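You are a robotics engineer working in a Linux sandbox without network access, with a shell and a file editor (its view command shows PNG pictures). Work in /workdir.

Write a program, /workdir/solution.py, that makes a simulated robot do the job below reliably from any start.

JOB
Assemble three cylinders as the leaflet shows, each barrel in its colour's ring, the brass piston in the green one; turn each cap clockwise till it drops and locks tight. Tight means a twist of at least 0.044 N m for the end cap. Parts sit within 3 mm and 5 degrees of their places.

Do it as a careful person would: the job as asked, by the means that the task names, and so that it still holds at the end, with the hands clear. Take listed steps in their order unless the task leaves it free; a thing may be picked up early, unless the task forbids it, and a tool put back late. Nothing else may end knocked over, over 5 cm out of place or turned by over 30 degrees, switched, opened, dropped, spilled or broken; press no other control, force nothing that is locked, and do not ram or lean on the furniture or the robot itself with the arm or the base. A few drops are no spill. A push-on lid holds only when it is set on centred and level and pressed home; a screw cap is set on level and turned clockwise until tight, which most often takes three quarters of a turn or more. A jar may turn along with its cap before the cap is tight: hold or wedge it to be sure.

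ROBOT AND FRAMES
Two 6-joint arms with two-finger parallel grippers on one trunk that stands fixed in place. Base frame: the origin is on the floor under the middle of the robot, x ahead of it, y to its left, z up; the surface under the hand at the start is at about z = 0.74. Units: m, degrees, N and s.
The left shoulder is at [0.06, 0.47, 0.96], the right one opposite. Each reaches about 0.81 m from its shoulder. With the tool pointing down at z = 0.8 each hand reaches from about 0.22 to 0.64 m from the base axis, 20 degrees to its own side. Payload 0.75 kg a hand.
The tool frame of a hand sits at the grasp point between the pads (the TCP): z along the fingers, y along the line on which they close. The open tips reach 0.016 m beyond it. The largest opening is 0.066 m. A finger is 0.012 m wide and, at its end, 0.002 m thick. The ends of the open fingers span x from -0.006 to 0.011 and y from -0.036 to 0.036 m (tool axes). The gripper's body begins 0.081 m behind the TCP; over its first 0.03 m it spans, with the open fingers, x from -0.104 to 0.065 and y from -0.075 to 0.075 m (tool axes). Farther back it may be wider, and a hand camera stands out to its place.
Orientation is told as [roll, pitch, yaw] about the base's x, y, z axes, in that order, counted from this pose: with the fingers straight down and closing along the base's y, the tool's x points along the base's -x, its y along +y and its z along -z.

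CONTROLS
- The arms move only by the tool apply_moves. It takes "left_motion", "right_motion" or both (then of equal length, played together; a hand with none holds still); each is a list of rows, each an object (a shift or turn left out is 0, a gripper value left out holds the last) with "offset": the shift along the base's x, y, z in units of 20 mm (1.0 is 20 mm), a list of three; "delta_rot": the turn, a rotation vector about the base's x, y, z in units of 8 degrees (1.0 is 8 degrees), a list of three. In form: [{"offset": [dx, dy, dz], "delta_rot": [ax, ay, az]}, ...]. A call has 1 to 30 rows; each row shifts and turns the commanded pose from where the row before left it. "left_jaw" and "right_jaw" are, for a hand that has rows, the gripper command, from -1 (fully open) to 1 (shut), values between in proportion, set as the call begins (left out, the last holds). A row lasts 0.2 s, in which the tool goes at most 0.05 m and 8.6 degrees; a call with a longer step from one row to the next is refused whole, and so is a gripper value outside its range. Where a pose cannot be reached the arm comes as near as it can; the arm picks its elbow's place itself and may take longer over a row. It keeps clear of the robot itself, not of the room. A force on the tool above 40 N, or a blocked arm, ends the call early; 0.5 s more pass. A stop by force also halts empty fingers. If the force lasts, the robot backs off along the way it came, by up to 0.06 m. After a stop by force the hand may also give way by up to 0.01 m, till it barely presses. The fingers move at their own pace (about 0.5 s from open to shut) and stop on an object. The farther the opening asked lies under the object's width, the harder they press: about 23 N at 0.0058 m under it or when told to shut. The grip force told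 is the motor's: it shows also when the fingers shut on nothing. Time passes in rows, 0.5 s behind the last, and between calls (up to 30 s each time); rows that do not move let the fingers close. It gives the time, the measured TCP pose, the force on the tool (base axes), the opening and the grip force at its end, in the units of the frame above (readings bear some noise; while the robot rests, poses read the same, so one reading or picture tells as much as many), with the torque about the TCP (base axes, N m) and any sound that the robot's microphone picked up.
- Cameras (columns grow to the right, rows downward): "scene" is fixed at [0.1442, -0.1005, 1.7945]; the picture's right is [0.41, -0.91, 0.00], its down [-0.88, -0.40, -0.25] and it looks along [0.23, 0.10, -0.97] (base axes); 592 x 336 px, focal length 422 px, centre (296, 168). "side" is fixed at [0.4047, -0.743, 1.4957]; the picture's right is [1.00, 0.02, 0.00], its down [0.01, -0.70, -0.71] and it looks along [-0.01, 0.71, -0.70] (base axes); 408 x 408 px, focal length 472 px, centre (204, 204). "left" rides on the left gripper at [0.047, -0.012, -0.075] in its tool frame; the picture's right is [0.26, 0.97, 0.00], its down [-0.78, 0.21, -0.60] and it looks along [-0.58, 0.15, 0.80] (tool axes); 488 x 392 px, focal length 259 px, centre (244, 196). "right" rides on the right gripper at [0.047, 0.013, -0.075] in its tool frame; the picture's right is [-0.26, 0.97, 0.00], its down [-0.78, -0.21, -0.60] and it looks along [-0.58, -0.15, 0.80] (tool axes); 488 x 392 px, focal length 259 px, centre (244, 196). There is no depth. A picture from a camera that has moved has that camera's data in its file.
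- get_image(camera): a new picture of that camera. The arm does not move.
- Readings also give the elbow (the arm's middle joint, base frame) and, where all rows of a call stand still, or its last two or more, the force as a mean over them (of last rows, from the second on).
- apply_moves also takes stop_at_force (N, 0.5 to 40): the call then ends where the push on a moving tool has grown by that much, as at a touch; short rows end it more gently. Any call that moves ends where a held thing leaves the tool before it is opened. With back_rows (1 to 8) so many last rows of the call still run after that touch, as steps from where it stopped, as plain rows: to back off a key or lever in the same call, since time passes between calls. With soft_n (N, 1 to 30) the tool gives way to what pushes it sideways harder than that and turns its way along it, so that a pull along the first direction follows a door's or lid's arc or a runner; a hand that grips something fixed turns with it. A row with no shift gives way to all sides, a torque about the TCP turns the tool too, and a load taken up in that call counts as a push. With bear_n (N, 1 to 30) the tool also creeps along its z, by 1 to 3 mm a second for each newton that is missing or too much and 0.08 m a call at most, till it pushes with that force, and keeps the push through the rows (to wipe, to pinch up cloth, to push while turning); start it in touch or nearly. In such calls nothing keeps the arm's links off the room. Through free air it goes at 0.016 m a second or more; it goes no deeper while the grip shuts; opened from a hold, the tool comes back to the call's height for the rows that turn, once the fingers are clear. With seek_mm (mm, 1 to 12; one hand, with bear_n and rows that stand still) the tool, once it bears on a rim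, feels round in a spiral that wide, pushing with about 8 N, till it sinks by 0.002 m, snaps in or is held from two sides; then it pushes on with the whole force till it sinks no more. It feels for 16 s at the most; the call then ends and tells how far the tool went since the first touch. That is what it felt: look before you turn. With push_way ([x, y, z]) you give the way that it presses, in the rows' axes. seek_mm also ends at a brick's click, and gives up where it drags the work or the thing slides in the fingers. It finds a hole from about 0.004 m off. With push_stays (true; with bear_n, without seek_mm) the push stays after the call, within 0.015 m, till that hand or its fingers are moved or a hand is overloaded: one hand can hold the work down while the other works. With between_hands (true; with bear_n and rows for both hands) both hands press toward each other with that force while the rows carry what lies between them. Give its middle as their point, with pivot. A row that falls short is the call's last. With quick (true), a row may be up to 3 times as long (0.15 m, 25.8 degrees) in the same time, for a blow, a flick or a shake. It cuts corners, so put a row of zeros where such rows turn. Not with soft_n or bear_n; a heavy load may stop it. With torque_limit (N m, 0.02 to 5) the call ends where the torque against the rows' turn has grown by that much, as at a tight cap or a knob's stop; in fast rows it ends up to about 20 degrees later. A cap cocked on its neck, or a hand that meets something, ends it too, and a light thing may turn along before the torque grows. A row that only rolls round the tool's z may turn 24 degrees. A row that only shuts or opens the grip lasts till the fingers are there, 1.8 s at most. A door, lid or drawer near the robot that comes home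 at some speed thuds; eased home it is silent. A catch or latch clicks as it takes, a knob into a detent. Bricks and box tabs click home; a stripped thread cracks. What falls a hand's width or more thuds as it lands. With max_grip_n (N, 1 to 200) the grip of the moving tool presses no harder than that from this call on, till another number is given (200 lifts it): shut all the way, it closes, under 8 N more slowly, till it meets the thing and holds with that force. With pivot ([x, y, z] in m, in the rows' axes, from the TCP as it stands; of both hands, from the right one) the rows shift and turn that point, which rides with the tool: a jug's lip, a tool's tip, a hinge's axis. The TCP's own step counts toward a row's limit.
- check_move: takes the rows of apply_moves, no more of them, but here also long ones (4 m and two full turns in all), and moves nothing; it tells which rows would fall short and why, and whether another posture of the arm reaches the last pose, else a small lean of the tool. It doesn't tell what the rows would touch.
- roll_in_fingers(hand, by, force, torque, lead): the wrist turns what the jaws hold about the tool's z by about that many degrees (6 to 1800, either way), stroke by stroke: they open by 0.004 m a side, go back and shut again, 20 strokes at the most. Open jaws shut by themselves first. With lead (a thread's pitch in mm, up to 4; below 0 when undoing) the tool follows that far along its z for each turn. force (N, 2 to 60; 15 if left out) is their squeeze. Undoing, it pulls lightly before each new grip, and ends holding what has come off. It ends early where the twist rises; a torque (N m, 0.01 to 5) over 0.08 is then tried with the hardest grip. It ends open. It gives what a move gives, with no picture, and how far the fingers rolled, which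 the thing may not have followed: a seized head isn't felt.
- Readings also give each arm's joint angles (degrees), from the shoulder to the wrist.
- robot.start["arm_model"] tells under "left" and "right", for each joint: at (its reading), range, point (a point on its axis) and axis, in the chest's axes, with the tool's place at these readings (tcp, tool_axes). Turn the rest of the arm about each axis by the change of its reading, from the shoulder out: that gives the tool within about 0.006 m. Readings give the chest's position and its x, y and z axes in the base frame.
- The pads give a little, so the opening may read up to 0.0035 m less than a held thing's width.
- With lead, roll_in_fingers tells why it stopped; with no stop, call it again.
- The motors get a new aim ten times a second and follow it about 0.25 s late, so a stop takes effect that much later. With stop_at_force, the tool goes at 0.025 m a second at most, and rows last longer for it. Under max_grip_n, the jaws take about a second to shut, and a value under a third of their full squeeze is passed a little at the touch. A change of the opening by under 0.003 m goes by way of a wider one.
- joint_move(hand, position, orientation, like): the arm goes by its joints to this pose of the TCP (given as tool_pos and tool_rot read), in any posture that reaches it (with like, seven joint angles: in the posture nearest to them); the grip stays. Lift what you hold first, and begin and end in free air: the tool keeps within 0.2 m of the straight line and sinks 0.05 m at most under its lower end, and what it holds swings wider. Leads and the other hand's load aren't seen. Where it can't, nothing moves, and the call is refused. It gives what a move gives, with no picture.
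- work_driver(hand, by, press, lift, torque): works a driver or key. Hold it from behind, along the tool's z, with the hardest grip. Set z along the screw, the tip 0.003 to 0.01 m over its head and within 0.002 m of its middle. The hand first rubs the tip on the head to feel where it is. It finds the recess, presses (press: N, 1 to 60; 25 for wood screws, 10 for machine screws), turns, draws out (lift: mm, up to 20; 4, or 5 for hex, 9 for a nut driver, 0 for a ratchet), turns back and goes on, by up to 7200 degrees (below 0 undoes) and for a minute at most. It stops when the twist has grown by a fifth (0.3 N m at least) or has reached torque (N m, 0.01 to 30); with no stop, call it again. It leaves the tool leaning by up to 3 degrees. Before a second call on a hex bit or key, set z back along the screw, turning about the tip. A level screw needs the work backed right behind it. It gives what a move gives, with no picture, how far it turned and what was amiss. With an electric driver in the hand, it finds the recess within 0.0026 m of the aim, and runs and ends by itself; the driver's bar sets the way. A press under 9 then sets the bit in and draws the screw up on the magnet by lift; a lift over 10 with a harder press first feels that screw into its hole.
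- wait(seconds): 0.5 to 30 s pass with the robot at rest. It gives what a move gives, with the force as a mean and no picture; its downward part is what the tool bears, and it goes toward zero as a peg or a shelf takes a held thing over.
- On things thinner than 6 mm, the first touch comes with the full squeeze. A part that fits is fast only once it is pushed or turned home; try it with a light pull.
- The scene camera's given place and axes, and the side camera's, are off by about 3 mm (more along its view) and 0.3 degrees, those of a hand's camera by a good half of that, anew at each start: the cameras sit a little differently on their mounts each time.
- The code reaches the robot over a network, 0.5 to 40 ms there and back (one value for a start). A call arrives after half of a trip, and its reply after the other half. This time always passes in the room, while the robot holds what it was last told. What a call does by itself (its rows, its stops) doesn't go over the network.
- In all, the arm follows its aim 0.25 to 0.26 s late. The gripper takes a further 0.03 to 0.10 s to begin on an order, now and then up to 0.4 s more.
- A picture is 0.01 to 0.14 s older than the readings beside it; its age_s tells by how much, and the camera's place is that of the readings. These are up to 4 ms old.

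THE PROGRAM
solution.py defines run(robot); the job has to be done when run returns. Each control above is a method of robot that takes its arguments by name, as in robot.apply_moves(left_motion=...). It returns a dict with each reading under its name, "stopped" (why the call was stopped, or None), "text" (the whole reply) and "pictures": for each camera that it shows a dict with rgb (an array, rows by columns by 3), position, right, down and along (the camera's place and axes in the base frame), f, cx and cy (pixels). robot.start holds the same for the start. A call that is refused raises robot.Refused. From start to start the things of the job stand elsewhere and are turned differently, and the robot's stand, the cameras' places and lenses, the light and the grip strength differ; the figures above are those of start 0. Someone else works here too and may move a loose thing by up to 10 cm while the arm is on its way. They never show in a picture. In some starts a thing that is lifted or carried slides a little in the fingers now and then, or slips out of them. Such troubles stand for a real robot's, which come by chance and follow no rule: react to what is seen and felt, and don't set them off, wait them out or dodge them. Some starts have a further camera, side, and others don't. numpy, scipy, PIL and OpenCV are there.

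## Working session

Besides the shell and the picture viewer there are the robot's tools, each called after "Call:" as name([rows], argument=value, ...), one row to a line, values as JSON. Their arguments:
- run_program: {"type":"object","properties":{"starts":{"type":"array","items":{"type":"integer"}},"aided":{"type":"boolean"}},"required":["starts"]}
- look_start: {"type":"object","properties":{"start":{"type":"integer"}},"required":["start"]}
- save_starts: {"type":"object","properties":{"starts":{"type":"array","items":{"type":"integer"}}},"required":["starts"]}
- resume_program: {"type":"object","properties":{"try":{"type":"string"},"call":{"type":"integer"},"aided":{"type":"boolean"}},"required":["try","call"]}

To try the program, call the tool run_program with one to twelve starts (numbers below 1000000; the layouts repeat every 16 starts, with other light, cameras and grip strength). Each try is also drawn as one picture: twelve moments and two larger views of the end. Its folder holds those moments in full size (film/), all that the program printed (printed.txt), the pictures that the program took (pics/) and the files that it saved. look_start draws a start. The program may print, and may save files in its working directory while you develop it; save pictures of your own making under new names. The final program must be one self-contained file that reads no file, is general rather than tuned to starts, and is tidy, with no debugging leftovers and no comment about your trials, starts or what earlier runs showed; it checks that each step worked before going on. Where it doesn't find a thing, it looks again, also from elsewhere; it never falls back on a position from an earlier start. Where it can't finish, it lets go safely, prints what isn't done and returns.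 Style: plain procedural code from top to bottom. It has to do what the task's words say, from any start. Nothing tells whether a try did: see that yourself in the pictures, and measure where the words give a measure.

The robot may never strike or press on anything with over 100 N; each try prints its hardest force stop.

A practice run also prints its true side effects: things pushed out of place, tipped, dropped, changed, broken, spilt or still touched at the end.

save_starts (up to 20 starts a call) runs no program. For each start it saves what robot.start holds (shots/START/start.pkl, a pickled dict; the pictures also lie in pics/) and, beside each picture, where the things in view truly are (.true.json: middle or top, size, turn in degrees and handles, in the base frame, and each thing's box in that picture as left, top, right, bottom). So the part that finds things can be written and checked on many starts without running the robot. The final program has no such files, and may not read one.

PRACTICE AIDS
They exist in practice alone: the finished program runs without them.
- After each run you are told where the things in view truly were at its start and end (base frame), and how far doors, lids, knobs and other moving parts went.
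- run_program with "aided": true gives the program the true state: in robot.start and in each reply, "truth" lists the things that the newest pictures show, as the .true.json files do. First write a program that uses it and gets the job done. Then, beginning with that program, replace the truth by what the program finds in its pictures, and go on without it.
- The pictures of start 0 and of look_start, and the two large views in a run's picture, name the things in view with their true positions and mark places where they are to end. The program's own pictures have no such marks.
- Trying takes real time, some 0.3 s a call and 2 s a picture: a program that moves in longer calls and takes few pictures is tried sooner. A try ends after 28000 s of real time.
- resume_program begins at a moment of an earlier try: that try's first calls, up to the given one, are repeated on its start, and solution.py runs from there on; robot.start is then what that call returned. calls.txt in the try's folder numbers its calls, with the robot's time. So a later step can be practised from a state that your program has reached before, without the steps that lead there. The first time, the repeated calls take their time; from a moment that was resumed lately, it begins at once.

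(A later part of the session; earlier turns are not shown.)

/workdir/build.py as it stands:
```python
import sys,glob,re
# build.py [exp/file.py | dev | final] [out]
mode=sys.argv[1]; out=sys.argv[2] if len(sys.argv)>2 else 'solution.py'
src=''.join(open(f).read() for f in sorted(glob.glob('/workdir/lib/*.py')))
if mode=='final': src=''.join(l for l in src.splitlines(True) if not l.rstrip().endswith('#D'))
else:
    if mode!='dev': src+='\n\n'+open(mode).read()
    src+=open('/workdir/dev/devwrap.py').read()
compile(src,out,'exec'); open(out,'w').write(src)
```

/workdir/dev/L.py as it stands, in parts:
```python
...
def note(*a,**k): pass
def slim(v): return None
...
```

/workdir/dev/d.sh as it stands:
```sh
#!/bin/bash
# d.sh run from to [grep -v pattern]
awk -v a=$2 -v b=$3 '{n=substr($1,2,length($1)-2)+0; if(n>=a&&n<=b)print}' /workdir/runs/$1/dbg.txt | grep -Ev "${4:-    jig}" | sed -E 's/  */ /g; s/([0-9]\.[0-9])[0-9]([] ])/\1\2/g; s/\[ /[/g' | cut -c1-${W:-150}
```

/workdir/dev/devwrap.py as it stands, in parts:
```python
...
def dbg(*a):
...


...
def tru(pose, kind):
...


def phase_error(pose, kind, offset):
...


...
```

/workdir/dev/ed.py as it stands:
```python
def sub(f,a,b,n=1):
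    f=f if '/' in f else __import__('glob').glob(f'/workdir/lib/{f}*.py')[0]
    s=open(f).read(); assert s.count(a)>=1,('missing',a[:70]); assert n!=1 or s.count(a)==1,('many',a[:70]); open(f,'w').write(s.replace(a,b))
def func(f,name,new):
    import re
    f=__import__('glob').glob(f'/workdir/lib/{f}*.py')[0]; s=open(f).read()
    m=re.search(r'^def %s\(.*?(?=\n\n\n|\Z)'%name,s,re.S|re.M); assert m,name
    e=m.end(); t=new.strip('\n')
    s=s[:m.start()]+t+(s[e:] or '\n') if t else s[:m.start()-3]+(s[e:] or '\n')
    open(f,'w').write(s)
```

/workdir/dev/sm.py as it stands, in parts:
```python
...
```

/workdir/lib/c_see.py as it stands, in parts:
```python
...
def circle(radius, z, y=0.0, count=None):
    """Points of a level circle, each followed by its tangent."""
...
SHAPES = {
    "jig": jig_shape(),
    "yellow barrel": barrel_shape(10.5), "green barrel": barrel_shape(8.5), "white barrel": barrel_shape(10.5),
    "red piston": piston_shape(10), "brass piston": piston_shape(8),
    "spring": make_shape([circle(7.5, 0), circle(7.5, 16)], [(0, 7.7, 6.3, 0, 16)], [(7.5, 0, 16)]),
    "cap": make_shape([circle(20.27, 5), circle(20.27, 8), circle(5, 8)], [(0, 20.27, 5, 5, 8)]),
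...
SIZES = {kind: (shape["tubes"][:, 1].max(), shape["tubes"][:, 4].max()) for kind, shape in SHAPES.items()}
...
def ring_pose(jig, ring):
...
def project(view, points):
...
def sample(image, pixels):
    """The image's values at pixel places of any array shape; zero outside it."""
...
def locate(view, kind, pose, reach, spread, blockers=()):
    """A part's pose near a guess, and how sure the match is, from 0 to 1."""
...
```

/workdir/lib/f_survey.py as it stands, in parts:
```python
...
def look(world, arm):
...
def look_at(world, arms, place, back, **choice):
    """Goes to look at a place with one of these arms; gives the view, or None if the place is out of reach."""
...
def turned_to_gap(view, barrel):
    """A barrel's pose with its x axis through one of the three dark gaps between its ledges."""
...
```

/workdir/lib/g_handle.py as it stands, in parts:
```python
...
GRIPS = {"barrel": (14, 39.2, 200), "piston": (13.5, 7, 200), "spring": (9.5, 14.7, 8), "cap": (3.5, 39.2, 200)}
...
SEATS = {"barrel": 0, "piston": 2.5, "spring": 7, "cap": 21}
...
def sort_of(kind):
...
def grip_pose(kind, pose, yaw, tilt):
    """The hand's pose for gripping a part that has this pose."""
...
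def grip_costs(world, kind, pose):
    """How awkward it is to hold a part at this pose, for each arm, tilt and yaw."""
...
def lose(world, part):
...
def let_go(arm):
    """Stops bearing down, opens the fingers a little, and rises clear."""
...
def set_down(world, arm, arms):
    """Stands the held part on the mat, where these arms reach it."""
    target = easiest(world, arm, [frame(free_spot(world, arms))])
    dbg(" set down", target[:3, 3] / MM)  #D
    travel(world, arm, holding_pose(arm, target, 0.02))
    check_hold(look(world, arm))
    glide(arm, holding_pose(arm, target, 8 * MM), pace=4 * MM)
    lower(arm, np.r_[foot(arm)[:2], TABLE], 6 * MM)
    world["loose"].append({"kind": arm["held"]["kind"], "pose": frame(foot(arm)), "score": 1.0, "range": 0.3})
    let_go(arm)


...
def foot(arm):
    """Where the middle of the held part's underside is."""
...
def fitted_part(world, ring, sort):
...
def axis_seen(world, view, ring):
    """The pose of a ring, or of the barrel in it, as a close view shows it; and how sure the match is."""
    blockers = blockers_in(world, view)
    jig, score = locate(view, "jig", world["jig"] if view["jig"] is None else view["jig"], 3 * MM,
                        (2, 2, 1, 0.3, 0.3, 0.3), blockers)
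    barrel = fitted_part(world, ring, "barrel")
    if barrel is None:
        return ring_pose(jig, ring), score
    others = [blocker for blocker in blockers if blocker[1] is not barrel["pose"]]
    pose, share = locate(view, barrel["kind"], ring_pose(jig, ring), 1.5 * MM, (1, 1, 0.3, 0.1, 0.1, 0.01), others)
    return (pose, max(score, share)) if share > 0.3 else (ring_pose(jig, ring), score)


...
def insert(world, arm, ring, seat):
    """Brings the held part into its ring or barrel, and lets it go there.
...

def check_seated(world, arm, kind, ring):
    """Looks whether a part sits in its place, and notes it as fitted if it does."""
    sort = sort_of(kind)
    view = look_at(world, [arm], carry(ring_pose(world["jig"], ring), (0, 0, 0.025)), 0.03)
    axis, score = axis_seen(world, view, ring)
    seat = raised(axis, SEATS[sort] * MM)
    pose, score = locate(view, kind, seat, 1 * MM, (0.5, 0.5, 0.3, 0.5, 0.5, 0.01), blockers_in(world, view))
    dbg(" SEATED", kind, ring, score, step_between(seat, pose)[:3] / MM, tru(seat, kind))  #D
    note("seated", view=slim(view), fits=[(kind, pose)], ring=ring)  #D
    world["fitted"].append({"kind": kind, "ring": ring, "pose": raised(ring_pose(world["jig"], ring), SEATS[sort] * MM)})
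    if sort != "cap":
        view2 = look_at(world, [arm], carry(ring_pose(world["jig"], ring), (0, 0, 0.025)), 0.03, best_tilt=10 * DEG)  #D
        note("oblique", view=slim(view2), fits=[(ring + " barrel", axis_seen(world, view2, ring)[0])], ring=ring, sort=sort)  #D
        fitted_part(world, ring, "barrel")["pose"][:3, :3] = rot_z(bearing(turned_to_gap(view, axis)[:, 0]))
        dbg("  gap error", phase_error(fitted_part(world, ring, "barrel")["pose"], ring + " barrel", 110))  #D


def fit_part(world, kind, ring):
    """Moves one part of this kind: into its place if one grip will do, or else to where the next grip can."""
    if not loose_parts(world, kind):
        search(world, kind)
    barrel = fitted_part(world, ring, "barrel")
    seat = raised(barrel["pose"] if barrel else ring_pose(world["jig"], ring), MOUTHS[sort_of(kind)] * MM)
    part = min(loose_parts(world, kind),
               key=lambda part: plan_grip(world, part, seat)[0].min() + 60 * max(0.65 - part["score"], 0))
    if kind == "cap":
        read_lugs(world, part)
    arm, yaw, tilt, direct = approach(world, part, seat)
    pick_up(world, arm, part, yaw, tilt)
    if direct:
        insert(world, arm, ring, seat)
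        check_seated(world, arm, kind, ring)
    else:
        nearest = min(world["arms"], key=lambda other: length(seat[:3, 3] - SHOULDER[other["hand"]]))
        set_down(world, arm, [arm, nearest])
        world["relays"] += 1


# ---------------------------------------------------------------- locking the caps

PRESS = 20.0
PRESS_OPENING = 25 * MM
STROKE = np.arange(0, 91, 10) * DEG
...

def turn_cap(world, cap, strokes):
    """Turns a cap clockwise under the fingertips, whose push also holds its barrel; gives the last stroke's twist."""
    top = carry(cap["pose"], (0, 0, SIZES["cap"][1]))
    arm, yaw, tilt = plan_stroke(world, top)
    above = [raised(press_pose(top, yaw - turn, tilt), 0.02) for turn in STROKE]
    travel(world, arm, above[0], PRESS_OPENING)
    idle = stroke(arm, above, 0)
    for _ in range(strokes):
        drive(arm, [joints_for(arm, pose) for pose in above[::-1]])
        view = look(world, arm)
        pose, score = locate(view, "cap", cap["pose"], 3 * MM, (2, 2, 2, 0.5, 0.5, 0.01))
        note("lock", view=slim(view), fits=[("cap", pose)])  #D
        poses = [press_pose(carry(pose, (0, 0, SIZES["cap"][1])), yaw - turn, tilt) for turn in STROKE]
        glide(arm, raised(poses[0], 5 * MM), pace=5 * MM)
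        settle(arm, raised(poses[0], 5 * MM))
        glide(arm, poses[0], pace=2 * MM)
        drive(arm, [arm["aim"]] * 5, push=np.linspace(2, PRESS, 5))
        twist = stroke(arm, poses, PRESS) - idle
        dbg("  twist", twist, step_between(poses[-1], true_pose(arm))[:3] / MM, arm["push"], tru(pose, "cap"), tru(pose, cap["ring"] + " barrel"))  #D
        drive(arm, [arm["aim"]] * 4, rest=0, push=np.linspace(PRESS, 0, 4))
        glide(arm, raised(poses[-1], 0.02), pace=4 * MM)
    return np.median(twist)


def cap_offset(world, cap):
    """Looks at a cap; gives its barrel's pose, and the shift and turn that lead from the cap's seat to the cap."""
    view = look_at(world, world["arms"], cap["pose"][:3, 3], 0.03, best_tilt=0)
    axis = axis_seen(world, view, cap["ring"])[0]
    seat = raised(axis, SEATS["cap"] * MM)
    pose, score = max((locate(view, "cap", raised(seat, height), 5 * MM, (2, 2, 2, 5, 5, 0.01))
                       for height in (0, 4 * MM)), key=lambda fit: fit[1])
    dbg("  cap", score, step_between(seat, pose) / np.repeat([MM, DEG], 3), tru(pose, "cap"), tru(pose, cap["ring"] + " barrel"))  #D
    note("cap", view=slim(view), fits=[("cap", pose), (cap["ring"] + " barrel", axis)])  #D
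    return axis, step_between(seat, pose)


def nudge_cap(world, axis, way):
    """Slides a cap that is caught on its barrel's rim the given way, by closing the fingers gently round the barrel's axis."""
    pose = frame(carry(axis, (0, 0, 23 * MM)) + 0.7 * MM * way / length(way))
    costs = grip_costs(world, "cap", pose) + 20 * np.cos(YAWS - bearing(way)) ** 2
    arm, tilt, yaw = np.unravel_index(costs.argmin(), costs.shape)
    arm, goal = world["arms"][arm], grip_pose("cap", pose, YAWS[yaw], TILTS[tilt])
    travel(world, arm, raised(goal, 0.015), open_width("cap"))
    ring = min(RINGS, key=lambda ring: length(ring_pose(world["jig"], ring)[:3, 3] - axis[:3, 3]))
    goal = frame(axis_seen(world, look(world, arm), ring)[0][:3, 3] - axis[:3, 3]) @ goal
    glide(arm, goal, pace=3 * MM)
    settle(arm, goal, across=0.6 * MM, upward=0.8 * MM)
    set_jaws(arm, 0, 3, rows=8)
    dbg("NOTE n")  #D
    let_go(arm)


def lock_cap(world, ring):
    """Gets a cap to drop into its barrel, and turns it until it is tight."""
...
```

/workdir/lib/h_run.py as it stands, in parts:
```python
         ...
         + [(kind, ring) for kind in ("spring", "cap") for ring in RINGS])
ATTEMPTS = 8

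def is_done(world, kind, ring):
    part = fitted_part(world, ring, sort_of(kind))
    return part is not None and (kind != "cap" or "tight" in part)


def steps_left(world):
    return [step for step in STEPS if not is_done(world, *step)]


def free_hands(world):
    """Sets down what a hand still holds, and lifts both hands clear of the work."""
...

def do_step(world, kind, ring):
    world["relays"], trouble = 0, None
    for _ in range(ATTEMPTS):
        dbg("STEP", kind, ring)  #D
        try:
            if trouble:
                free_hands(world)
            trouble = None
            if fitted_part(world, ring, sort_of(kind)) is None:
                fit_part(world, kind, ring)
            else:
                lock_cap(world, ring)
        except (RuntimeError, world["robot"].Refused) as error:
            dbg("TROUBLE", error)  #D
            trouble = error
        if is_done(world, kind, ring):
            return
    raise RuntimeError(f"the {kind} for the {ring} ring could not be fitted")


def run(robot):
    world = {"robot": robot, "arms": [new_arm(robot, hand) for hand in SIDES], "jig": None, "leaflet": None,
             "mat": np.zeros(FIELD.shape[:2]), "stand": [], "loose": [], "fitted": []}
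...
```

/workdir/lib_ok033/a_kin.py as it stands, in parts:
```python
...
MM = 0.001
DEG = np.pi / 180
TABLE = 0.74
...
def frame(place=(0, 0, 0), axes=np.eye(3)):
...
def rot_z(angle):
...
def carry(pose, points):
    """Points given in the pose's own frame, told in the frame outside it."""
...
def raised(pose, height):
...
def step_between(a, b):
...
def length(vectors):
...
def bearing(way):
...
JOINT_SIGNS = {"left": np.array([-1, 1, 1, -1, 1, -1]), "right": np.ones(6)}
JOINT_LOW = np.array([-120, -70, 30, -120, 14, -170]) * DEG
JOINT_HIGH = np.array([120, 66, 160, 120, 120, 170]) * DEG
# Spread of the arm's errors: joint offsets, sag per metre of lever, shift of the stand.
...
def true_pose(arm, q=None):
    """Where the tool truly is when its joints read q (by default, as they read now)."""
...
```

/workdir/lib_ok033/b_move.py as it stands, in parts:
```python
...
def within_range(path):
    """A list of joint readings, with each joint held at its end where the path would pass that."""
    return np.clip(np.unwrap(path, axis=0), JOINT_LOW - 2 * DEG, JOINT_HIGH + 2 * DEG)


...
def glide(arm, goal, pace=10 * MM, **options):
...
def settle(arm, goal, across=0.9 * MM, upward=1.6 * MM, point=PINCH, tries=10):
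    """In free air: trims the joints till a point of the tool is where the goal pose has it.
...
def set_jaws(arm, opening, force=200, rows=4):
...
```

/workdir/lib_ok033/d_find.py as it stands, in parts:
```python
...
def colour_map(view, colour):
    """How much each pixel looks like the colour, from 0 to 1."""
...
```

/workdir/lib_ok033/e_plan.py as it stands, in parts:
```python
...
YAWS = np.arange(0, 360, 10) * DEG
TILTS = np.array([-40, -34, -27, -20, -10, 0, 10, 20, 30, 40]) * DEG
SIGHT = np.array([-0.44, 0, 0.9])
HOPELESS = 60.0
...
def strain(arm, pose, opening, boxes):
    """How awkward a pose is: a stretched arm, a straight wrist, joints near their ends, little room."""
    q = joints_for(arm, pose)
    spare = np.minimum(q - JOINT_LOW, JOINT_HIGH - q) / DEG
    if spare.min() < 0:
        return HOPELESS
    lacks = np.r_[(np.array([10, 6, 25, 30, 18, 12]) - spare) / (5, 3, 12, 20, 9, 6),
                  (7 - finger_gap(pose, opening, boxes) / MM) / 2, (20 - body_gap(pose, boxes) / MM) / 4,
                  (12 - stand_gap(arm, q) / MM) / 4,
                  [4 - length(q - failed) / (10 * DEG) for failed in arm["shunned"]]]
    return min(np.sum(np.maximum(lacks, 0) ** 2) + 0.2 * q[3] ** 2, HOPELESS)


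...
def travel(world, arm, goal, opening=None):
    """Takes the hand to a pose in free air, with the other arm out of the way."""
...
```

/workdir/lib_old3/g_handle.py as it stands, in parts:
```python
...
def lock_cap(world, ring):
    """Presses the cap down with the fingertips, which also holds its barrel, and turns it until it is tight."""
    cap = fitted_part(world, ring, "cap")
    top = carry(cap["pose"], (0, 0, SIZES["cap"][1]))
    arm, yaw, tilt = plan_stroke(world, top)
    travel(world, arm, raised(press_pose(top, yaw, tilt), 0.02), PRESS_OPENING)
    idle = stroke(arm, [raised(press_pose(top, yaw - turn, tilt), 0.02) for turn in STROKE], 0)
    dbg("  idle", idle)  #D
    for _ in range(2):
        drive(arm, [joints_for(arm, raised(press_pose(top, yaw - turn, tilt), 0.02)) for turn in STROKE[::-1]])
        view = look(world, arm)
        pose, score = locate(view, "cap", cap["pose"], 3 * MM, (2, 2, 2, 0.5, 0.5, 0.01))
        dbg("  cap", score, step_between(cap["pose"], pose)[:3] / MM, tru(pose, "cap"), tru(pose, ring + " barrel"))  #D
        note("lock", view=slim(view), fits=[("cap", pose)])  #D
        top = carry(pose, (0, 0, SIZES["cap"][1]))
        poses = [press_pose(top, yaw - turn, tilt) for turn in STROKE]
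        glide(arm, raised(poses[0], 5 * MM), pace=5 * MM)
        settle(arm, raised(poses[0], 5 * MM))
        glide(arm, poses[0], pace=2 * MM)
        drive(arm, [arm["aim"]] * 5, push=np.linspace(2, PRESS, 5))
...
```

```bash
cd /workdir/dev; cp -r ../lib ../lib_034; cat > /tmp/e.py <<'EOF'
from ed import *
sub('a','np.array([-120, -70, 30, -120, 14, -170])','np.array([-120, -70, 24, -120, 9, -170])')
sub('a','np.array([120, 66, 160, 120, 120, 170])','np.array([120, 69.5, 160, 120, 120, 170])')
sub('b','JOINT_LOW - 2 * DEG, JOINT_HIGH + 2 * DEG','JOINT_LOW - 2 * DEG, JOINT_HIGH + DEG')
sub('e','0, 10, 20, 30, 40]) * DEG','0, 10, 20, 30, 36, 42, 47, 52, 57]) * DEG')
sub('e','(np.array([10, 6, 25, 30, 18, 12]) - spare) / (5, 3, 12, 20, 9, 6)','(np.array([10, 9.5, 31, 30, 23, 12]) - spare) / (5, 3, 12, 20, 9, 6)')
sub('e','''    if spare.min() < 0:
        return HOPELESS
''','''    if spare.min() < 0:
        return HOPELESS
''')
s=open('/workdir/lib/g_handle.py').read()
i=s.index('\n\n# ---------------------------------------------------------------- locking the caps')
open('/workdir/lib/g_handle.py','w').write(s[:i]); open('/workdir/lib/h_finish.py','w').write(s[i:])
import os; os.rename('/workdir/lib/h_run.py','/workdir/lib/i_run.py')
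func('g','check_seated','')
sub('g','''    if barrel is None:
        return ring_pose''','''    if barrel is None or not barrel["done"]:
        return ring_pose''')
sub('g','''    if kind == "cap":
        read_lugs''','''    if kind == "cap" and not part.get("lugs known"):
        read_lugs''')
sub('g','''    if direct:
        insert(world, arm, ring, seat)
        check_seated(world, arm, kind, ring)
''','''    if direct:
        try:
            insert(world, arm, ring, seat)
        finally:
            pose = raised(ring_pose(world["jig"], ring), SEATS[sort_of(kind)] * MM)
            world["fitted"].append({"kind": kind, "ring": ring, "pose": pose, "done": False})
''')
sub('g','''    world["loose"].append({"kind": arm["held"]["kind"], "pose": frame(foot(arm)), "score": 1.0, "range": 0.3})
''','''    spin = bearing(true_pose(arm) @ arm["held"]["pose"][:, 0])
    world["loose"].append(dict(arm["held"], pose=frame((*foot(arm)[:2], TABLE), rot_z(spin)), score=1.0, range=0.3))
''')
sub('h','locking the caps','checking the fit, and locking the caps')
sub('h','''PRESS = 20.0
''','''# A rim stands proud above this height; a cap is tight at this twist, in N m.
FLUSH, TIGHT = 2.45 * MM, 0.06
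PRESS = 20.0
''')
sub('h','def turn_cap(world, cap, strokes):','def turn_cap(world, cap):')
sub('h','for _ in range(strokes):','for _ in range(2):')
func('h','cap_offset','''
def outer_fit(view, part, axis):
    """How a barrel or a cap sits, and the level way in which it would have to slide."""
    kind, seat = part["kind"], raised(axis, SEATS[sort_of(part["kind"])] * MM)
    pose, score = max((locate(view, kind, raised(seat, height * MM), reach * MM, (2, 2, 2, 5, 5, 0.01))
                       for height, reach in ((0, 5), (4, 5), (4, 18))), key=lambda fit: fit[1])
    shift, turn = step_between(seat, pose).reshape(2, 3)
    dbg("  " + sort_of(kind), score, np.r_[shift / MM, turn / DEG], tru(pose, kind), tru(pose, part["ring"] + " barrel"))  #D
    note("outer", view=slim(view), fits=[(kind, pose)])  #D
    if score < 0.5:
        return "missing", None
    if shift[2] + SIZES[kind][0] * length(turn) < FLUSH and length(shift) < 4 * MM:
        return "home", None
    return "caught" if length(turn) > 2 * DEG else "perched", np.cross(turn, (0, 0, 0.02)) - shift * (1, 1, 0)


def inner_fit(view, part, axis):
    """The same for a piston or a spring: it must show inside the bore, and must not cover the bore's rim."""
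    def around(image, radius):
        return sample(image, project(view, carry(axis, circle(radius, 23, count=60)[:, :3])))

    bore = SHAPES[part["ring"] + " barrel"]["tubes"][1, 2] / MM
    rim = around(view["image"], bore + 1)
    bare = np.median(rim, 0)
    covered = (length(rim - bare) > 0.3 * length(bare)) & (around(view["clear"], bore + 1) > 0.99)
    if part["kind"] == "spring":
        colours = np.array([around(view["image"], radius) for radius in np.arange(4.5, bore, 0.5)])
        darkest = (3 * colours[..., :2].max(2) - 2 * colours[..., 2]).min(0) / bare.max()
        there = np.percentile(darkest, 15) < 0.25
        dbg("  inner", np.percentile(darkest, 15), covered.mean(), tru(axis, "spring"))  #D
    else:
        there = around(colour_map(view, part["kind"].split()[0]), 2.6).mean() > 0.3
        dbg("  inner", there, covered.mean(), tru(axis, part["kind"]))  #D
    note("inner", view=slim(view), fits=[(part["ring"] + " barrel", axis)])  #D
    if covered.mean() > 0.06:
        return "caught", -axis[:3, :3] @ circle(3, 0, count=60)[covered, :3].mean(0)
    return "home" if there else "missing", None


def inspect(world, part):
    """Looks how a fitted part sits; also notes how its barrel is turned."""
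    sort = sort_of(part["kind"])
    place = carry(ring_pose(world["jig"], part["ring"]), (0, 0, 23 * MM))
    view = look_at(world, world["arms"], place, 0.03, best_tilt=0 if sort == "cap" else -27 * DEG)
    if view is None:
        raise RuntimeError(f"the {part['ring']} ring is out of sight")
    axis = axis_seen(world, view, part["ring"])[0]
    state, way = (outer_fit if sort in ("barrel", "cap") else inner_fit)(view, part, axis)
    if sort != "cap":
        fitted_part(world, part["ring"], "barrel")["pose"][:3, :3] = rot_z(bearing(turned_to_gap(view, axis)[:, 0]))
        dbg("  gap error", phase_error(fitted_part(world, part["ring"], "barrel")["pose"], part["ring"] + " barrel", 110))  #D
    return state, way
''')
func('h','nudge_cap','''
def nudge(world, part, way, turn):
    """Slides a part that has not dropped the given way, by closing the fingers gently round it; and turns it."""
    sort, axis = sort_of(part["kind"]), ring_pose(world["jig"], part["ring"])
    shift = min(0.7 * MM, 5 * MM - length(way)) * way / length(way)
    shift[2] = ((18 if sort == "barrel" else 26.5) - GRIPS["cap"][0]) * MM
    costs = grip_costs(world, "cap", frame(axis[:3, 3] + shift * (0, 0, 1)))
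    costs = np.maximum(costs, np.roll(costs, round(turn / YAWS[1]), 2)) + 20 * np.cos(YAWS - bearing(way)) ** 2
    arm, tilt, yaw = np.unravel_index(costs.argmin(), costs.shape)
    arm, tilt, yaw = world["arms"][arm], TILTS[tilt], YAWS[yaw]
    travel(world, arm, raised(grip_pose("cap", frame(axis[:3, 3] + shift), yaw, tilt), 0.02), 58 * MM)
    pose = frame(axis_seen(world, look(world, arm), part["ring"])[0][:3, 3] + shift)
    glide(arm, grip_pose("cap", pose, yaw, tilt), pace=3 * MM)
    settle(arm, grip_pose("cap", pose, yaw, tilt), across=0.6 * MM, upward=0.8 * MM)
    set_jaws(arm, 0, 3, rows=8)
    dbg("NOTE n%s%d" % ("t" * (turn > 0), arm["opening"] / MM))  #D
    if turn:
        glide(arm, grip_pose("cap", pose, yaw - turn, tilt))
        settle(arm, grip_pose("cap", pose, yaw - turn, tilt), across=0.6 * MM, tries=4)
    let_go(arm)
''')
func('h','lock_cap','''
def finish_part(world, part):
    """Sees that a fitted part drops into its seat; a cap is then turned until it is tight."""
    is_cap, twist = part["kind"] == "cap", 0.0
    for attempt in range(1, 13):
        state, way = inspect(world, part)
        if state == "missing":
            lose(world, part)
        if state != "home":
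            twist = 0.0
            nudge(world, part, way, 30 * DEG * (is_cap and (state == "perched" or attempt % 3 == 0)))
        elif is_cap and twist < TIGHT:
            twist = turn_cap(world, part)
        else:
            part["done"] = True
            if is_cap: dbg(" LOCKED", part["ring"], tru(part["pose"], "cap"), tru(part["pose"], part["ring"] + " barrel"))  #D
            return
    raise RuntimeError(f"the {part['kind']} does not go home")
''')
sub('i','''(kind != "cap" or "tight" in part)''','''part["done"]''')
sub('i','ATTEMPTS = 8','ATTEMPTS = 12')
sub('i','''            if fitted_part(world, ring, sort_of(kind)) is None:
                fit_part(world, kind, ring)
            else:
                lock_cap(world, ring)
''','''            part = fitted_part(world, ring, sort_of(kind))
            if part is None:
                dbg("STEP", kind, ring)  #D
                fit_part(world, kind, ring)
            else:
                finish_part(world, part)
''')
sub('i','''        dbg("STEP", kind, ring)  #D
        try:''','''        try:''')
EOF
python3 -c "import sys; sys.path.insert(0,'.'); exec(open('/tmp/e.py').read())"; cd ..; cat exp/x.py; python3 build.py dev; grep -n "REPLAY" -r exp dev/*.py | head -3; sed -n 390,400p runs/034_start13/calls.txt | cut -c1-100
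```

```text
STEPS = [(ring + " barrel", ring) for ring in RINGS] + [("cap", ring) for ring in RINGS]
ATTEMPTS = 3
dev/devwrap.py:51:        if "REPLAY" in globals():
dev/devwrap.py:53:            d = "/workdir/runs/" + REPLAY[0]; D = _pk.load(open(d + "/log.pkl", "rb")); s.start = D["start"]; s._old = D["log"][:REPLAY[1]]
390 530.5 s apply_moves
391 532.7 s apply_moves
392 532.7 s get_image
393 537.8 s apply_moves
394 537.8 s get_image
395 544.0 s apply_moves
396 544.0 s get_image
397 546.3 s apply_moves
398 546.3 s get_image
399 547.6 s apply_moves
400 549.3 s apply_moves
```

```bash
cd /workdir/dev; cat > /tmp/e.py <<'EOF'
from ed import *
func('h','finish_part','''
def finish_part(world, part):
    """Looks at a fitted part, and nudges it if it has not dropped; a cap that has is turned until it is tight."""
    state, way = inspect(world, part)
    is_cap, twist = part["kind"] == "cap", part.pop("twist", 0.0)
    if state == "missing":
        lose(world, part)
    elif state != "home":
        part["nudges"] = part.get("nudges", 0) + 1
        nudge(world, part, way, 30 * DEG * (is_cap and (state == "perched" or part["nudges"] % 3 == 0)))
    elif is_cap and twist < TIGHT:
        part["twist"] = turn_cap(world, part)
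    else:
        part["done"] = True
        if is_cap: dbg(" LOCKED", part["ring"], tru(part["pose"], "cap"), tru(part["pose"], part["ring"] + " barrel"))  #D
''')
sub('i','ATTEMPTS = 12','ATTEMPTS, MISHAPS = 24, 8')
func('i','do_step','''
def do_step(world, kind, ring):
    world["relays"], mishaps, trouble = 0, 0, None
    for _ in range(ATTEMPTS):
        try:
            if trouble:
                free_hands(world)
            trouble, part = None, fitted_part(world, ring, sort_of(kind))
            if part is None:
                dbg("STEP", kind, ring)  #D
                fit_part(world, kind, ring)
            else:
                finish_part(world, part)
        except (RuntimeError, world["robot"].Refused) as error:
            dbg("TROUBLE", error)  #D
            trouble, mishaps = error, mishaps + 1
            if mishaps == MISHAPS:
                raise
        if is_done(world, kind, ring):
            return
    raise RuntimeError(f"the {kind} for the {ring} ring does not go home")
''')
EOF
python3 -c "import sys; sys.path.insert(0,'.'); exec(open('/tmp/e.py').read())"; cd ..; cat > dev/e <<'EOF'
#!/bin/bash
cd /workdir/dev; python3 -c "
import sys; sys.path.insert(0,'.')
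from ed import *
exec(sys.stdin.read())"
EOF
chmod +x dev/e
cat > exp/x2.py <<'EOF'
# faults on purpose: wrong lug phases, pistons and springs let go off centre on the rim
_turned = turned_to_lug
_offs = [60, 35, -35]
def turned_to_lug(view, cap):
    return _turned(view, cap) @ frame(axes=rot_z((_offs.pop(0) if _offs else 0) * DEG))
_lower = lower
_n = [0]
def lower(arm, place, depth, sway=np.zeros(3), patience=0):
    s = sort_of(arm["held"]["kind"])
    if patience:
        _n[0] += 1
        _lower(arm, place + {"barrel": 2.5, "piston": 2.5, "spring": 3.5}[s] * MM * rot_z(2.0 * _n[0])[:, 0], depth, sway, 0)
        return True
    return _lower(arm, place, depth, sway, patience)
EOF
python3 build.py exp/x2.py
```

```text
(no output)
```

Call:
run_program(starts=[1,13,12,6], aided=true)

```text
start 1: the program ran to its end; ended at 1488 s after 990 calls; force stops 0; side effects: none; picture: runs/035_start1/film.png
truly, at the start (base frame, m): wide-bore barrel middle [0.451, -0.089, 0.752], turned -165.0 degrees; large piston middle [0.382, -0.148, 0.751], turned 88.0 degrees; coil spring middle [0.585, 0.034, 0.748], turned -6.0 degrees; narrow-bore barrel middle [0.381, 0.039, 0.752], turned -120.0 degrees; small piston middle [0.734, -0.235, 0.751], turned 76.0 degrees; coil spring middle [0.5, -0.217, 0.75], turned -150.0 degrees; wide-bore barrel middle [0.42, 0.206, 0.752], turned 21.0 degrees; large piston middle [0.439, 0.032, 0.751], turned 10.0 degrees; coil spring middle [0.363, -0.276, 0.748], turned -123.0 degrees; end cap middle [0.433, -0.232, 0.764], turned -91.0 degrees; end cap middle [0.432, -0.29, 0.764], turned -56.0 degrees; end cap middle [0.431, -0.348, 0.764], turned -21.0 degrees; cap stand middle [0.432, -0.29, 0.752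], turned -91.0 degrees; small parts tray middle [0.57, -0.325, 0.744], turned -90.0 degrees; black plug middle [0.555, -0.551, 0.746], turned -90.0 degrees; black lead middle [0.428, -0.575, 0.743]
truly, at the end (base frame, m): wide-bore barrel middle [0.52, 0.0, 0.766], turned -138.0 degrees; large piston middle [0.52, -0.16, 0.767], turned -151.0 degrees; coil spring middle [0.521, -0.08, 0.769], turned -134.0 degrees; narrow-bore barrel middle [0.52, -0.08, 0.766], turned 89.0 degrees; small piston middle [0.52, -0.08, 0.767], turned -91.0 degrees; coil spring middle [0.518, -0.161, 0.769], turned 49.0 degrees; wide-bore barrel middle [0.52, -0.16, 0.766], turned 62.0 degrees; large piston middle [0.52, 0.0, 0.767], turned -5.0 degrees; coil spring middle [0.519, -0.002, 0.769], turned 66.0 degrees; end cap middle [0.52, -0.08, 0.779], turned -149.0 degrees; end cap middle [0.52, 0.0, 0.779], turned 0.0 degrees; end cap middle [0.52, -0.16, 0.779], turned 78.0 degrees; red tape gun middle [0.509, 0.419, 0.769], turned 10.0 degrees; black lead middle [0.428, -0.575, 0.743]; cap stand middle [0.43, -0.29, 0.752], turned -91.0 degrees; black plug middle [0.555, -0.551, 0.746], turned -90.0 degrees
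truly, parts that move: brown carton right bottom flap turns from 90 (shut) to 0 (open) degrees: -0 at the start, -0 to -0 on the way, -0 at the end; brown carton back bottom flap turns from 90 (shut) to 0 (open) degrees: 0 at the start, 0 to 0 on the way, 0 at the end; brown carton right wall turns from 90 (shut) to 0 (open) degrees: 2 at the start, 2 to 2 on the way, 2 at the end
calls 990 real 712 cpu 87

start 13: the program ran to its end; ended at 1320 s after 899 calls; force stops 0; side effects: none; picture: runs/035_start13/film.png
truly, at the start (base frame, m): wide-bore barrel middle [0.36, 0.049, 0.752], turned 174.0 degrees; large piston middle [0.419, -0.09, 0.751], turned -153.0 degrees; coil spring middle [0.334, -0.228, 0.748], turned 120.0 degrees; narrow-bore barrel middle [0.556, 0.323, 0.752], turned 10.0 degrees; small piston middle [0.573, -0.01, 0.751], turned 113.0 degrees; coil spring middle [0.698, -0.237, 0.748], turned 75.0 degrees; wide-bore barrel middle [0.332, -0.114, 0.752], turned -168.0 degrees; large piston middle [0.545, -0.055, 0.751], turned 132.0 degrees; coil spring middle [0.607, -0.07, 0.748], turned -156.0 degrees; end cap middle [0.4, -0.221, 0.764], turned -93.0 degrees; end cap middle [0.398, -0.279, 0.764], turned -58.0 degrees; end cap middle [0.395, -0.337, 0.764], turned -23.0 degrees; cap stand middle [0.398, -0.279, 0.752], turned -93.0 degrees; small parts tray middle [0.52, -0.275, 0.744], turned -90.0 degrees
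truly, at the end (base frame, m): wide-bore barrel middle [0.47, 0.05, 0.766], turned 69.0 degrees; large piston middle [0.47, -0.111, 0.767], turned -162.0 degrees; coil spring middle [0.469, 0.05, 0.769], turned 110.0 degrees; narrow-bore barrel middle [0.47, -0.03, 0.766], turned -91.0 degrees; small piston middle [0.47, -0.03, 0.767], turned -45.0 degrees; wide-bore barrel middle [0.47, -0.111, 0.766], turned -107.0 degrees; large piston middle [0.47, 0.05, 0.767], turned -24.0 degrees; end cap middle [0.527, 0.022, 0.748], turned 125.0 degrees; end cap middle [0.47, -0.03, 0.779], turned 158.0 degrees; end cap middle [0.47, 0.05, 0.779], turned -73.0 degrees; red tape gun middle [0.459, 0.469, 0.769], turned 10.0 degrees; black lead middle [0.378, -0.525, 0.743]; black plug middle [0.505, -0.501, 0.746], turned -90.0 degrees; cap stand middle [0.397, -0.279, 0.752], turned -92.0 degrees; black plug middle [0.505, -0.549, 0.746], turned -90.0 degrees; small parts tray middle [0.52, -0.275, 0.744], turned -90.0 degrees
truly, parts that move: brown carton back bottom flap turns from 90 (shut) to 0 (open) degrees: 0 at the start, 0 to 0 on the way, 0 at the end; brown carton right bottom flap turns from 90 (shut) to 0 (open) degrees: -0 at the start, -0 to -0 on the way, -0 at the end; brown carton right wall turns from 90 (shut) to 0 (open) degrees: 2 at the start, 2 to 2 on the way, 2 at the end; brown carton back wall turns from 90 (shut) to 0 (open) degrees: 178 at the start, 178 to 178 on the way, 178 at the end
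Stopped: the cap is not where it was
Not done: the cap for the white ring
calls 899 real 587 cpu 66

start 12: the program ran to its end; ended at 1547 s after 1072 calls; force stops 0; side effects: none; picture: runs/035_start12/film.png
truly, at the start (base frame, m): wide-bore barrel middle [0.269, 0.268, 0.752], turned 118.0 degrees; large piston middle [0.25, -0.283, 0.751], turned -1.0 degrees; coil spring middle [0.326, -0.095, 0.748], turned -52.0 degrees; narrow-bore barrel middle [0.285, 0.101, 0.752], turned 163.0 degrees; small piston middle [0.544, -0.081, 0.751], turned -173.0 degrees; wide-bore barrel middle [0.512, -0.026, 0.752], turned 76.0 degrees; large piston middle [0.498, -0.14, 0.751], turned -143.0 degrees; coil spring middle [0.319, -0.138, 0.748], turned -176.0 degrees; end cap middle [0.334, -0.205, 0.764], turned -84.0 degrees; end cap middle [0.34, -0.262, 0.764], turned -49.0 degrees; end cap middle [0.346, -0.32, 0.764], turned -14.0 degrees; cap stand middle [0.34, -0.262, 0.752], turned -84.0 degrees; small parts tray middle [0.47, -0.275, 0.744], turned -90.0 degrees; red tape gun middle [0.409, 0.469, 0.769], turned 10.0 degrees
truly, at the end (base frame, m): wide-bore barrel middle [0.42, 0.05, 0.766], turned -88.0 degrees; large piston middle [0.42, 0.05, 0.767], turned 178.0 degrees; coil spring middle [0.42, -0.03, 0.769], turned -2.0 degrees; narrow-bore barrel middle [0.42, -0.03, 0.766], turned -33.0 degrees; small piston middle [0.421, -0.03, 0.767], turned -132.0 degrees; coil spring middle [0.421, -0.109, 0.769], turned -44.0 degrees; wide-bore barrel middle [0.419, -0.11, 0.766], turned -49.0 degrees; large piston middle [0.419, -0.11, 0.767], turned 51.0 degrees; coil spring middle [0.42, 0.052, 0.769], turned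 -2.0 degrees; end cap middle [0.42, -0.03, 0.779], turned -48.0 degrees; end cap middle [0.419, -0.11, 0.779], turned 89.0 degrees; end cap middle [0.42, 0.05, 0.779], turned -83.0 degrees; red tape gun middle [0.409, 0.469, 0.769], turned 10.0 degrees; black lead middle [0.328, -0.525, 0.743]; black plug middle [0.455, -0.501, 0.746], turned -90.0 degrees; black plug middle [0.455, -0.549, 0.746], turned -90.0 degrees
truly, parts that move: brown carton back wall turns from 90 (shut) to 0 (open) degrees: 178 at the start, 178 to 178 on the way, 178 at the end; brown carton back bottom flap turns from 90 (shut) to 0 (open) degrees: 0 at the start, 0 to 0 on the way, 0 at the end; brown carton right wall turns from 90 (shut) to 0 (open) degrees: 2 at the start, 2 to 2 on the way, 2 at the end
calls 1072 real 731 cpu 69

start 6: the program ran to its end; ended at 1390 s after 968 calls; force stops 0; side effects: none; picture: runs/035_start6/film.png
truly, at the start (base frame, m): wide-bore barrel middle [0.586, -0.059, 0.752], turned 178.0 degrees; large piston middle [0.525, -0.108, 0.751], turned 75.0 degrees; coil spring middle [0.41, 0.045, 0.748], turned 141.0 degrees; narrow-bore barrel middle [0.308, -0.073, 0.752], turned -87.0 degrees; small piston middle [0.387, -0.298, 0.751], turned 52.0 degrees; coil spring middle [0.418, -0.175, 0.748], turned 9.0 degrees; wide-bore barrel middle [0.351, 0.045, 0.752], turned -71.0 degrees; large piston middle [0.723, -0.351, 0.751], turned -25.0 degrees; end cap middle [0.324, -0.173, 0.764], turned -101.0 degrees; end cap middle [0.313, -0.23, 0.764], turned -66.0 degrees; end cap middle [0.302, -0.287, 0.764], turned -31.0 degrees; small parts tray middle [0.52, -0.325, 0.744], turned -90.0 degrees; cap stand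 middle [0.313, -0.23, 0.752], turned -101.0 degrees; black plug middle [0.505, -0.551, 0.746], turned -90.0 degrees; black lead middle [0.378, -0.575, 0.743]; black plug middle [0.505, -0.599, 0.746], turned -90.0 degrees
truly, at the end (base frame, m): wide-bore barrel middle [0.47, 0.0, 0.766], turned 159.0 degrees; large piston middle [0.471, 0.001, 0.767], turned 24.0 degrees; coil spring middle [0.47, -0.08, 0.769], turned -15.0 degrees; narrow-bore barrel middle [0.469, -0.08, 0.766], turned 28.0 degrees; small piston middle [0.47, -0.08, 0.767], turned -157.0 degrees; wide-bore barrel middle [0.469, -0.16, 0.766], turned 82.0 degrees; large piston middle [0.469, -0.16, 0.767], turned -160.0 degrees; coil spring middle [0.472, 0.003, 0.769], turned 136.0 degrees; end cap middle [0.47, 0.0, 0.779], turned 39.0 degrees; end cap middle [0.469, -0.08, 0.779], turned -76.0 degrees; end cap middle [0.469, -0.16, 0.779], turned 98.0 degrees; red tape gun middle [0.459, 0.419, 0.769], turned 10.0 degrees; black lead middle [0.378, -0.575, 0.743]; black plug middle [0.505, -0.551, 0.746], turned -90.0 degrees; small parts tray middle [0.52, -0.325, 0.744], turned -90.0 degrees; black plug middle [0.505, -0.599, 0.746], turned -90.0 degrees
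truly, parts that move: brown carton right wall turns from 90 (shut) to 0 (open) degrees: 2 at the start, 2 to 2 on the way, 2 at the end; brown carton right bottom flap turns from 90 (shut) to 0 (open) degrees: -0 at the start, -0 to -0 on the way, -0 at the end; brown carton back bottom flap turns from 90 (shut) to 0 (open) degrees: 0 at the start, 0 to 0 on the way, 0 at the end; brown carton back wall turns from 90 (shut) to 0 (open) degrees: 178 at the start, 178 to 178 on the way, 178 at the end; brown carton back top flap turns from 90 (shut) to 0 (open) degrees: 0 at the start, 0 to 0 on the way, 0 at the end
calls 968 real 653 cpu 68
```

```bash
cd /workdir/dev; python3 sm.py 035
```

```text
035_start1 | 41 By r -5 | 84 Bg r -4 | 121 Bw l relay -8 | 150 Bw r -6 | 184 Py l + | 228 Pg r !!259{the brass piston is not where it was} | 262 Pg r relay -7 | 290 Pg r + | 331 Pw r -6 | 367 Sy r -7 <n0> | 418 Sg r !!421{the spring is not where it was} | 424 Sg r !!426{the spring is not where it was} | 429 Sg l -7 <n26> | 475 Sw r !!478{the spring is not where it was} | 481 Sw r !!493{the spring is not where it was} | 496 Sw r !!500{the spring is not where it was} | 503 Sw r -1 | 540 Cy r -2 <nt39> L(779,18) | 651 Cg r -2 <nt39> u <nt39> u <nt39> u u <nt39> L(779,2) | 816 Cw r -2 u <n39> u <n39> <nt39> <n39> <n39> <nt39> L(779,16)
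035_start6 | 40 By r -6 | 76 Bg r + | 115 Bw r -5 | 148 Py r -7 | 180 Pg r -1 u <n22> | 247 Pw r + | 290 Sy r u -6 | 337 Sg r -8 <n39> <n14> | 397 Sw r -6 <n0> | 448 Cy r -2 u <nt39> u u <n39> <nt39> L(779,0) | 605 Cg r -3 u <nt39> u <n39> <nt39> <n39> L(779,16) | 769 Cw r -3 <nt40> <n40> <nt39> <n39> <n39> <nt39> <n39> <n39> L(779,16)
035_start12 | 40 By l -5 | 73 Bg l -5 | 106 Bw r -4 | 146 Py r -6 | 184 Pg r + | 228 Pw r -9 <n0> | 274 Sy r -6 <n39> | 329 Sg l -6 <n0> | 380 Sw r -5 | 414 Cy r -3 L(779,5) | 517 Cg r -3 u <nt39> u <nt39> u <nt39> u <nt39> u <n39> <nt39> <n40> u <n39> <nt39> u <n39> <n39> <nt39> u <n39> <n40> <nt39> <n39> u <nt39> u <nt39> u L(779,105) | 934 Cw r -3 <n39> <n39> <nt39> <n39> L(779,18)
035_start13 | 41 By l -5 | 79 Bg l -5 | 114 Bw r -5 | 149 Py r -6 | 192 Pg l + | 236 Pw r -6 | 266 Sy r -7 <n39> <n21> | 336 Sg r -8 | 368 Sw r + | 397 Cy r u -6 u <n42> <n39> <nt40> u <n39> u <n14> !!519{(right hand): the held thing left the tool; the } u <nt0> u !!549{the cap is not where it was} | 552 Cy r -3 u <nt39> u u L(779,98) | 672 Cg r -3 u <nt39> u <n39> u <nt39> u L(779,9) | 822 Cw l l !!833{the cap is not where it was} | 836 Cw !!840{the cap is not where it was} | 843 Cw l !!851{the cap is not where it was} | 854 Cw !!858{the cap is not where it was} | 861 Cw l !!869{the cap is not where it was} | 872 Cw l !!880{the cap is not where it was} | 883 Cw l !!891{the cap is not where it was} | 894 Cw !!898{the cap is not where it was}
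```

```bash
cd /workdir/dev; W=150 ./d.sh 035_start12 545 900 'jig|slides|examine|unsettled|held|axis'; echo; W=150 ./d.sh 035_start13 290 336 'jig|slides|examine|unsettled|axis|gap';  W=150 ./d.sh 035_start13 425 552 'jig|slides|examine|unsettled|held|axis'
```

```text
[555] lower 13 [-0.1 0.3 2.6] 1 T<cap 420,-30,783 y69 t1>
[560] cap 0.8 [0.5 0.6 3.6 -0.3 -0.0 -0. ] T<cap 420,-29,783 y69 t0> T<barrel 420,-30,766 y-60 t0>
[575] NOTE nt39
[586] cap 0.8 [0.7 -0.6 3.1 0.0 -0.2 -0. ] T<cap 421,-31,783 y39 t0> T<barrel 420,-30,766 y-91 t0>
[592] NOTE nt39
[599] cap 0.7 [0.3 0.6 3.5 -0.2 0.3 0. ] T<cap 420,-30,783 y10 t0> T<barrel 420,-30,766 y-105 t0>
[614] NOTE nt39
[623] cap 0.7 [-0.1 1.0 3.4 -0.1 0.6 -0. ] T<cap 420,-30,783 y-17 t0> T<barrel 420,-30,766 y-131 t0>
[637] NOTE nt39
[647] cap 0.7 [1.4 1.4 3.1 4.6 -1.7 0. ] T<cap 421,-29,782 y-46 t5> T<barrel 420,-30,766 y-133 t0>
[654] NOTE n39
[660] cap 0.8 [0.7 1.7 2.8 5.1 -0.8 -0. ] T<cap 420,-29,782 y-48 t5> T<barrel 420,-30,766 y-134 t0>
[667] NOTE nt39
[677] cap 0.8 [0.6 0.7 3.1 3.5 -2.5 -0. ] T<cap 420,-29,782 y-80 t5> T<barrel 420,-30,766 y-162 t0>
[686] NOTE n40
[692] cap 0.8 [1.7 0.2 3.3 3.5 -2.4 -0. ] T<cap 421,-29,782 y-79 t5> T<barrel 421,-30,766 y-163 t0>
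[706] NOTE n39
[711] cap 0.7 [0.5 1.1 2.6 5.3 -2.7 0. ] T<cap 420,-30,782 y-79 t5> T<barrel 420,-30,766 y-162 t0>
[722] NOTE nt39
[732] cap 0.8 [1.6 1.0 3.0 2.3 -3.8 -0. ] T<cap 422,-30,782 y-105 t5> T<barrel 421,-30,766 y171 t0>
[746] NOTE n39
[751] cap 0.7 [0.8 0.1 3.4 1.8 -3.6 -0. ] T<cap 421,-30,782 y-105 t5> T<barrel 420,-30,766 y171 t0>
[761] NOTE n39
[766] cap 0.7 [0.8 0.4 3.3 2.7 -3.4 0. ] T<cap 421,-30,782 y-105 t5> T<barrel 420,-30,766 y172 t0>
[773] NOTE nt39
[783] cap 0.7 [1.2 -0.1 3.3 -0.1 -4.6 -0. ] T<cap 421,-30,782 y-135 t5> T<barrel 419,-30,766 y151 t0>
[790] NOTE n39
[795] cap 0.8 [1.0 -0.1 3.6 -0.3 -4.5 -0. ] T<cap 421,-30,782 y-135 t6> T<barrel 419,-30,766 y150 t0>
[807] NOTE n40
[812] cap 0.8 [2.9 -0.1 3.5 0.1 -5.0 -0. ] T<cap 423,-30,783 y-135 t6> T<barrel 420,-30,766 y149 t0>
[820] NOTE nt39
[828] cap 0.8 [1.6 -0.2 3.2 -3.3 -3.9 -0. ] T<cap 422,-30,782 y-166 t5> T<barrel 420,-30,766 y116 t0>
[837] NOTE n39
[842] cap 0.8 [2.4 0.0 3.8 -0.8 -0.0 -0. ] T<cap 422,-29,783 y-166 t1> T<barrel 419,-30,766 y115 t0>
[856] NOTE nt39
[866] cap 0.8 [-0.2 -1.1 2.8 -4.5 0.9 0. ] T<cap 420,-31,782 y162 t4> T<barrel 420,-30,766 y116 t0>
[879] NOTE nt39
[889] cap 0.7 [-0.0 -0.3 0.6 -0.4 0.2 -0. ] T<cap 419,-30,779 y131 t0> T<barrel 419,-30,766 y117 t0>
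[889] stroke 1 10.0 110.0 0.53

[303] lower 17 [0.7 0.6 7.0] 1 T<spring 471,54,787 y-79 t4>
[308] inner 0.2 0.2 T<spring 472,56,786 y-78 t7>
[314] NOTE n39
[319] inner 0.2 0.2 T<spring 472,55,786 y-79 t7>
[330] STOPPED stopped in row 8 (left hand): the held thing left the tool; the commanded pose is now the measured one
[331] NOTE n21
[336] inner 0.1 0.0 T<spring 469,50,769 y-100 t0>
[336] STEP spring green
[336] plan spring [690.7 -239.0 740. ] right tilt -34.0 yaw 210.0 cost 0.2 True
[439] lower 8 [4.9 4. 6.3] 0 T<cap 475,53,787 y89 t2>
[445] cap 0.8 [4.6 3.9 3.1 2.6 -3.3 -0. ] T<cap 475,53,783 y89 t4> T<barrel 470,50,766 y-130 t0>
[459] NOTE n42
[464] cap 0.8 [3.5 3.9 3.0 2.8 -3.3 -0. ] T<cap 474,53,782 y78 t4> T<barrel 470,50,766 y-130 t0>
[470] NOTE n39
[475] cap 0.8 [2.7 2.2 2.8 2.9 -3.8 0. ] T<cap 473,52,782 y79 t5> T<barrel 470,49,766 y-130 t0>
[480] NOTE nt40
[490] cap 0.7 [0.5 -1.5 3.1 -5.2 -1.7 0. ] T<cap 471,48,782 y47 t6> T<barrel 469,50,766 y-148 t0>
[497] NOTE n39
[502] cap 0.8 [1.6 -1.2 2.6 -4.4 -4.6 -0. ] T<cap 471,49,783 y48 t6> T<barrel 470,50,766 y-148 t0>
[517] NOTE n14
[525] cap 0.5 [-4.0 3.9 -0.7 -5.8 -8. 0. ] T<cap 527,22,748 y125 t18> T<barrel 470,50,766 y-138 t0>
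[539] NOTE nt0
[549] cap 0.4 [-3.8 -0.7 -0.6 0.1 -3.9 -0. ] T<cap 527,22,748 y125 t18> T<barrel 470,50,766 y-138 t0>
[549] TROUBLE the cap is not where it was
[552] STEP cap yellow
```

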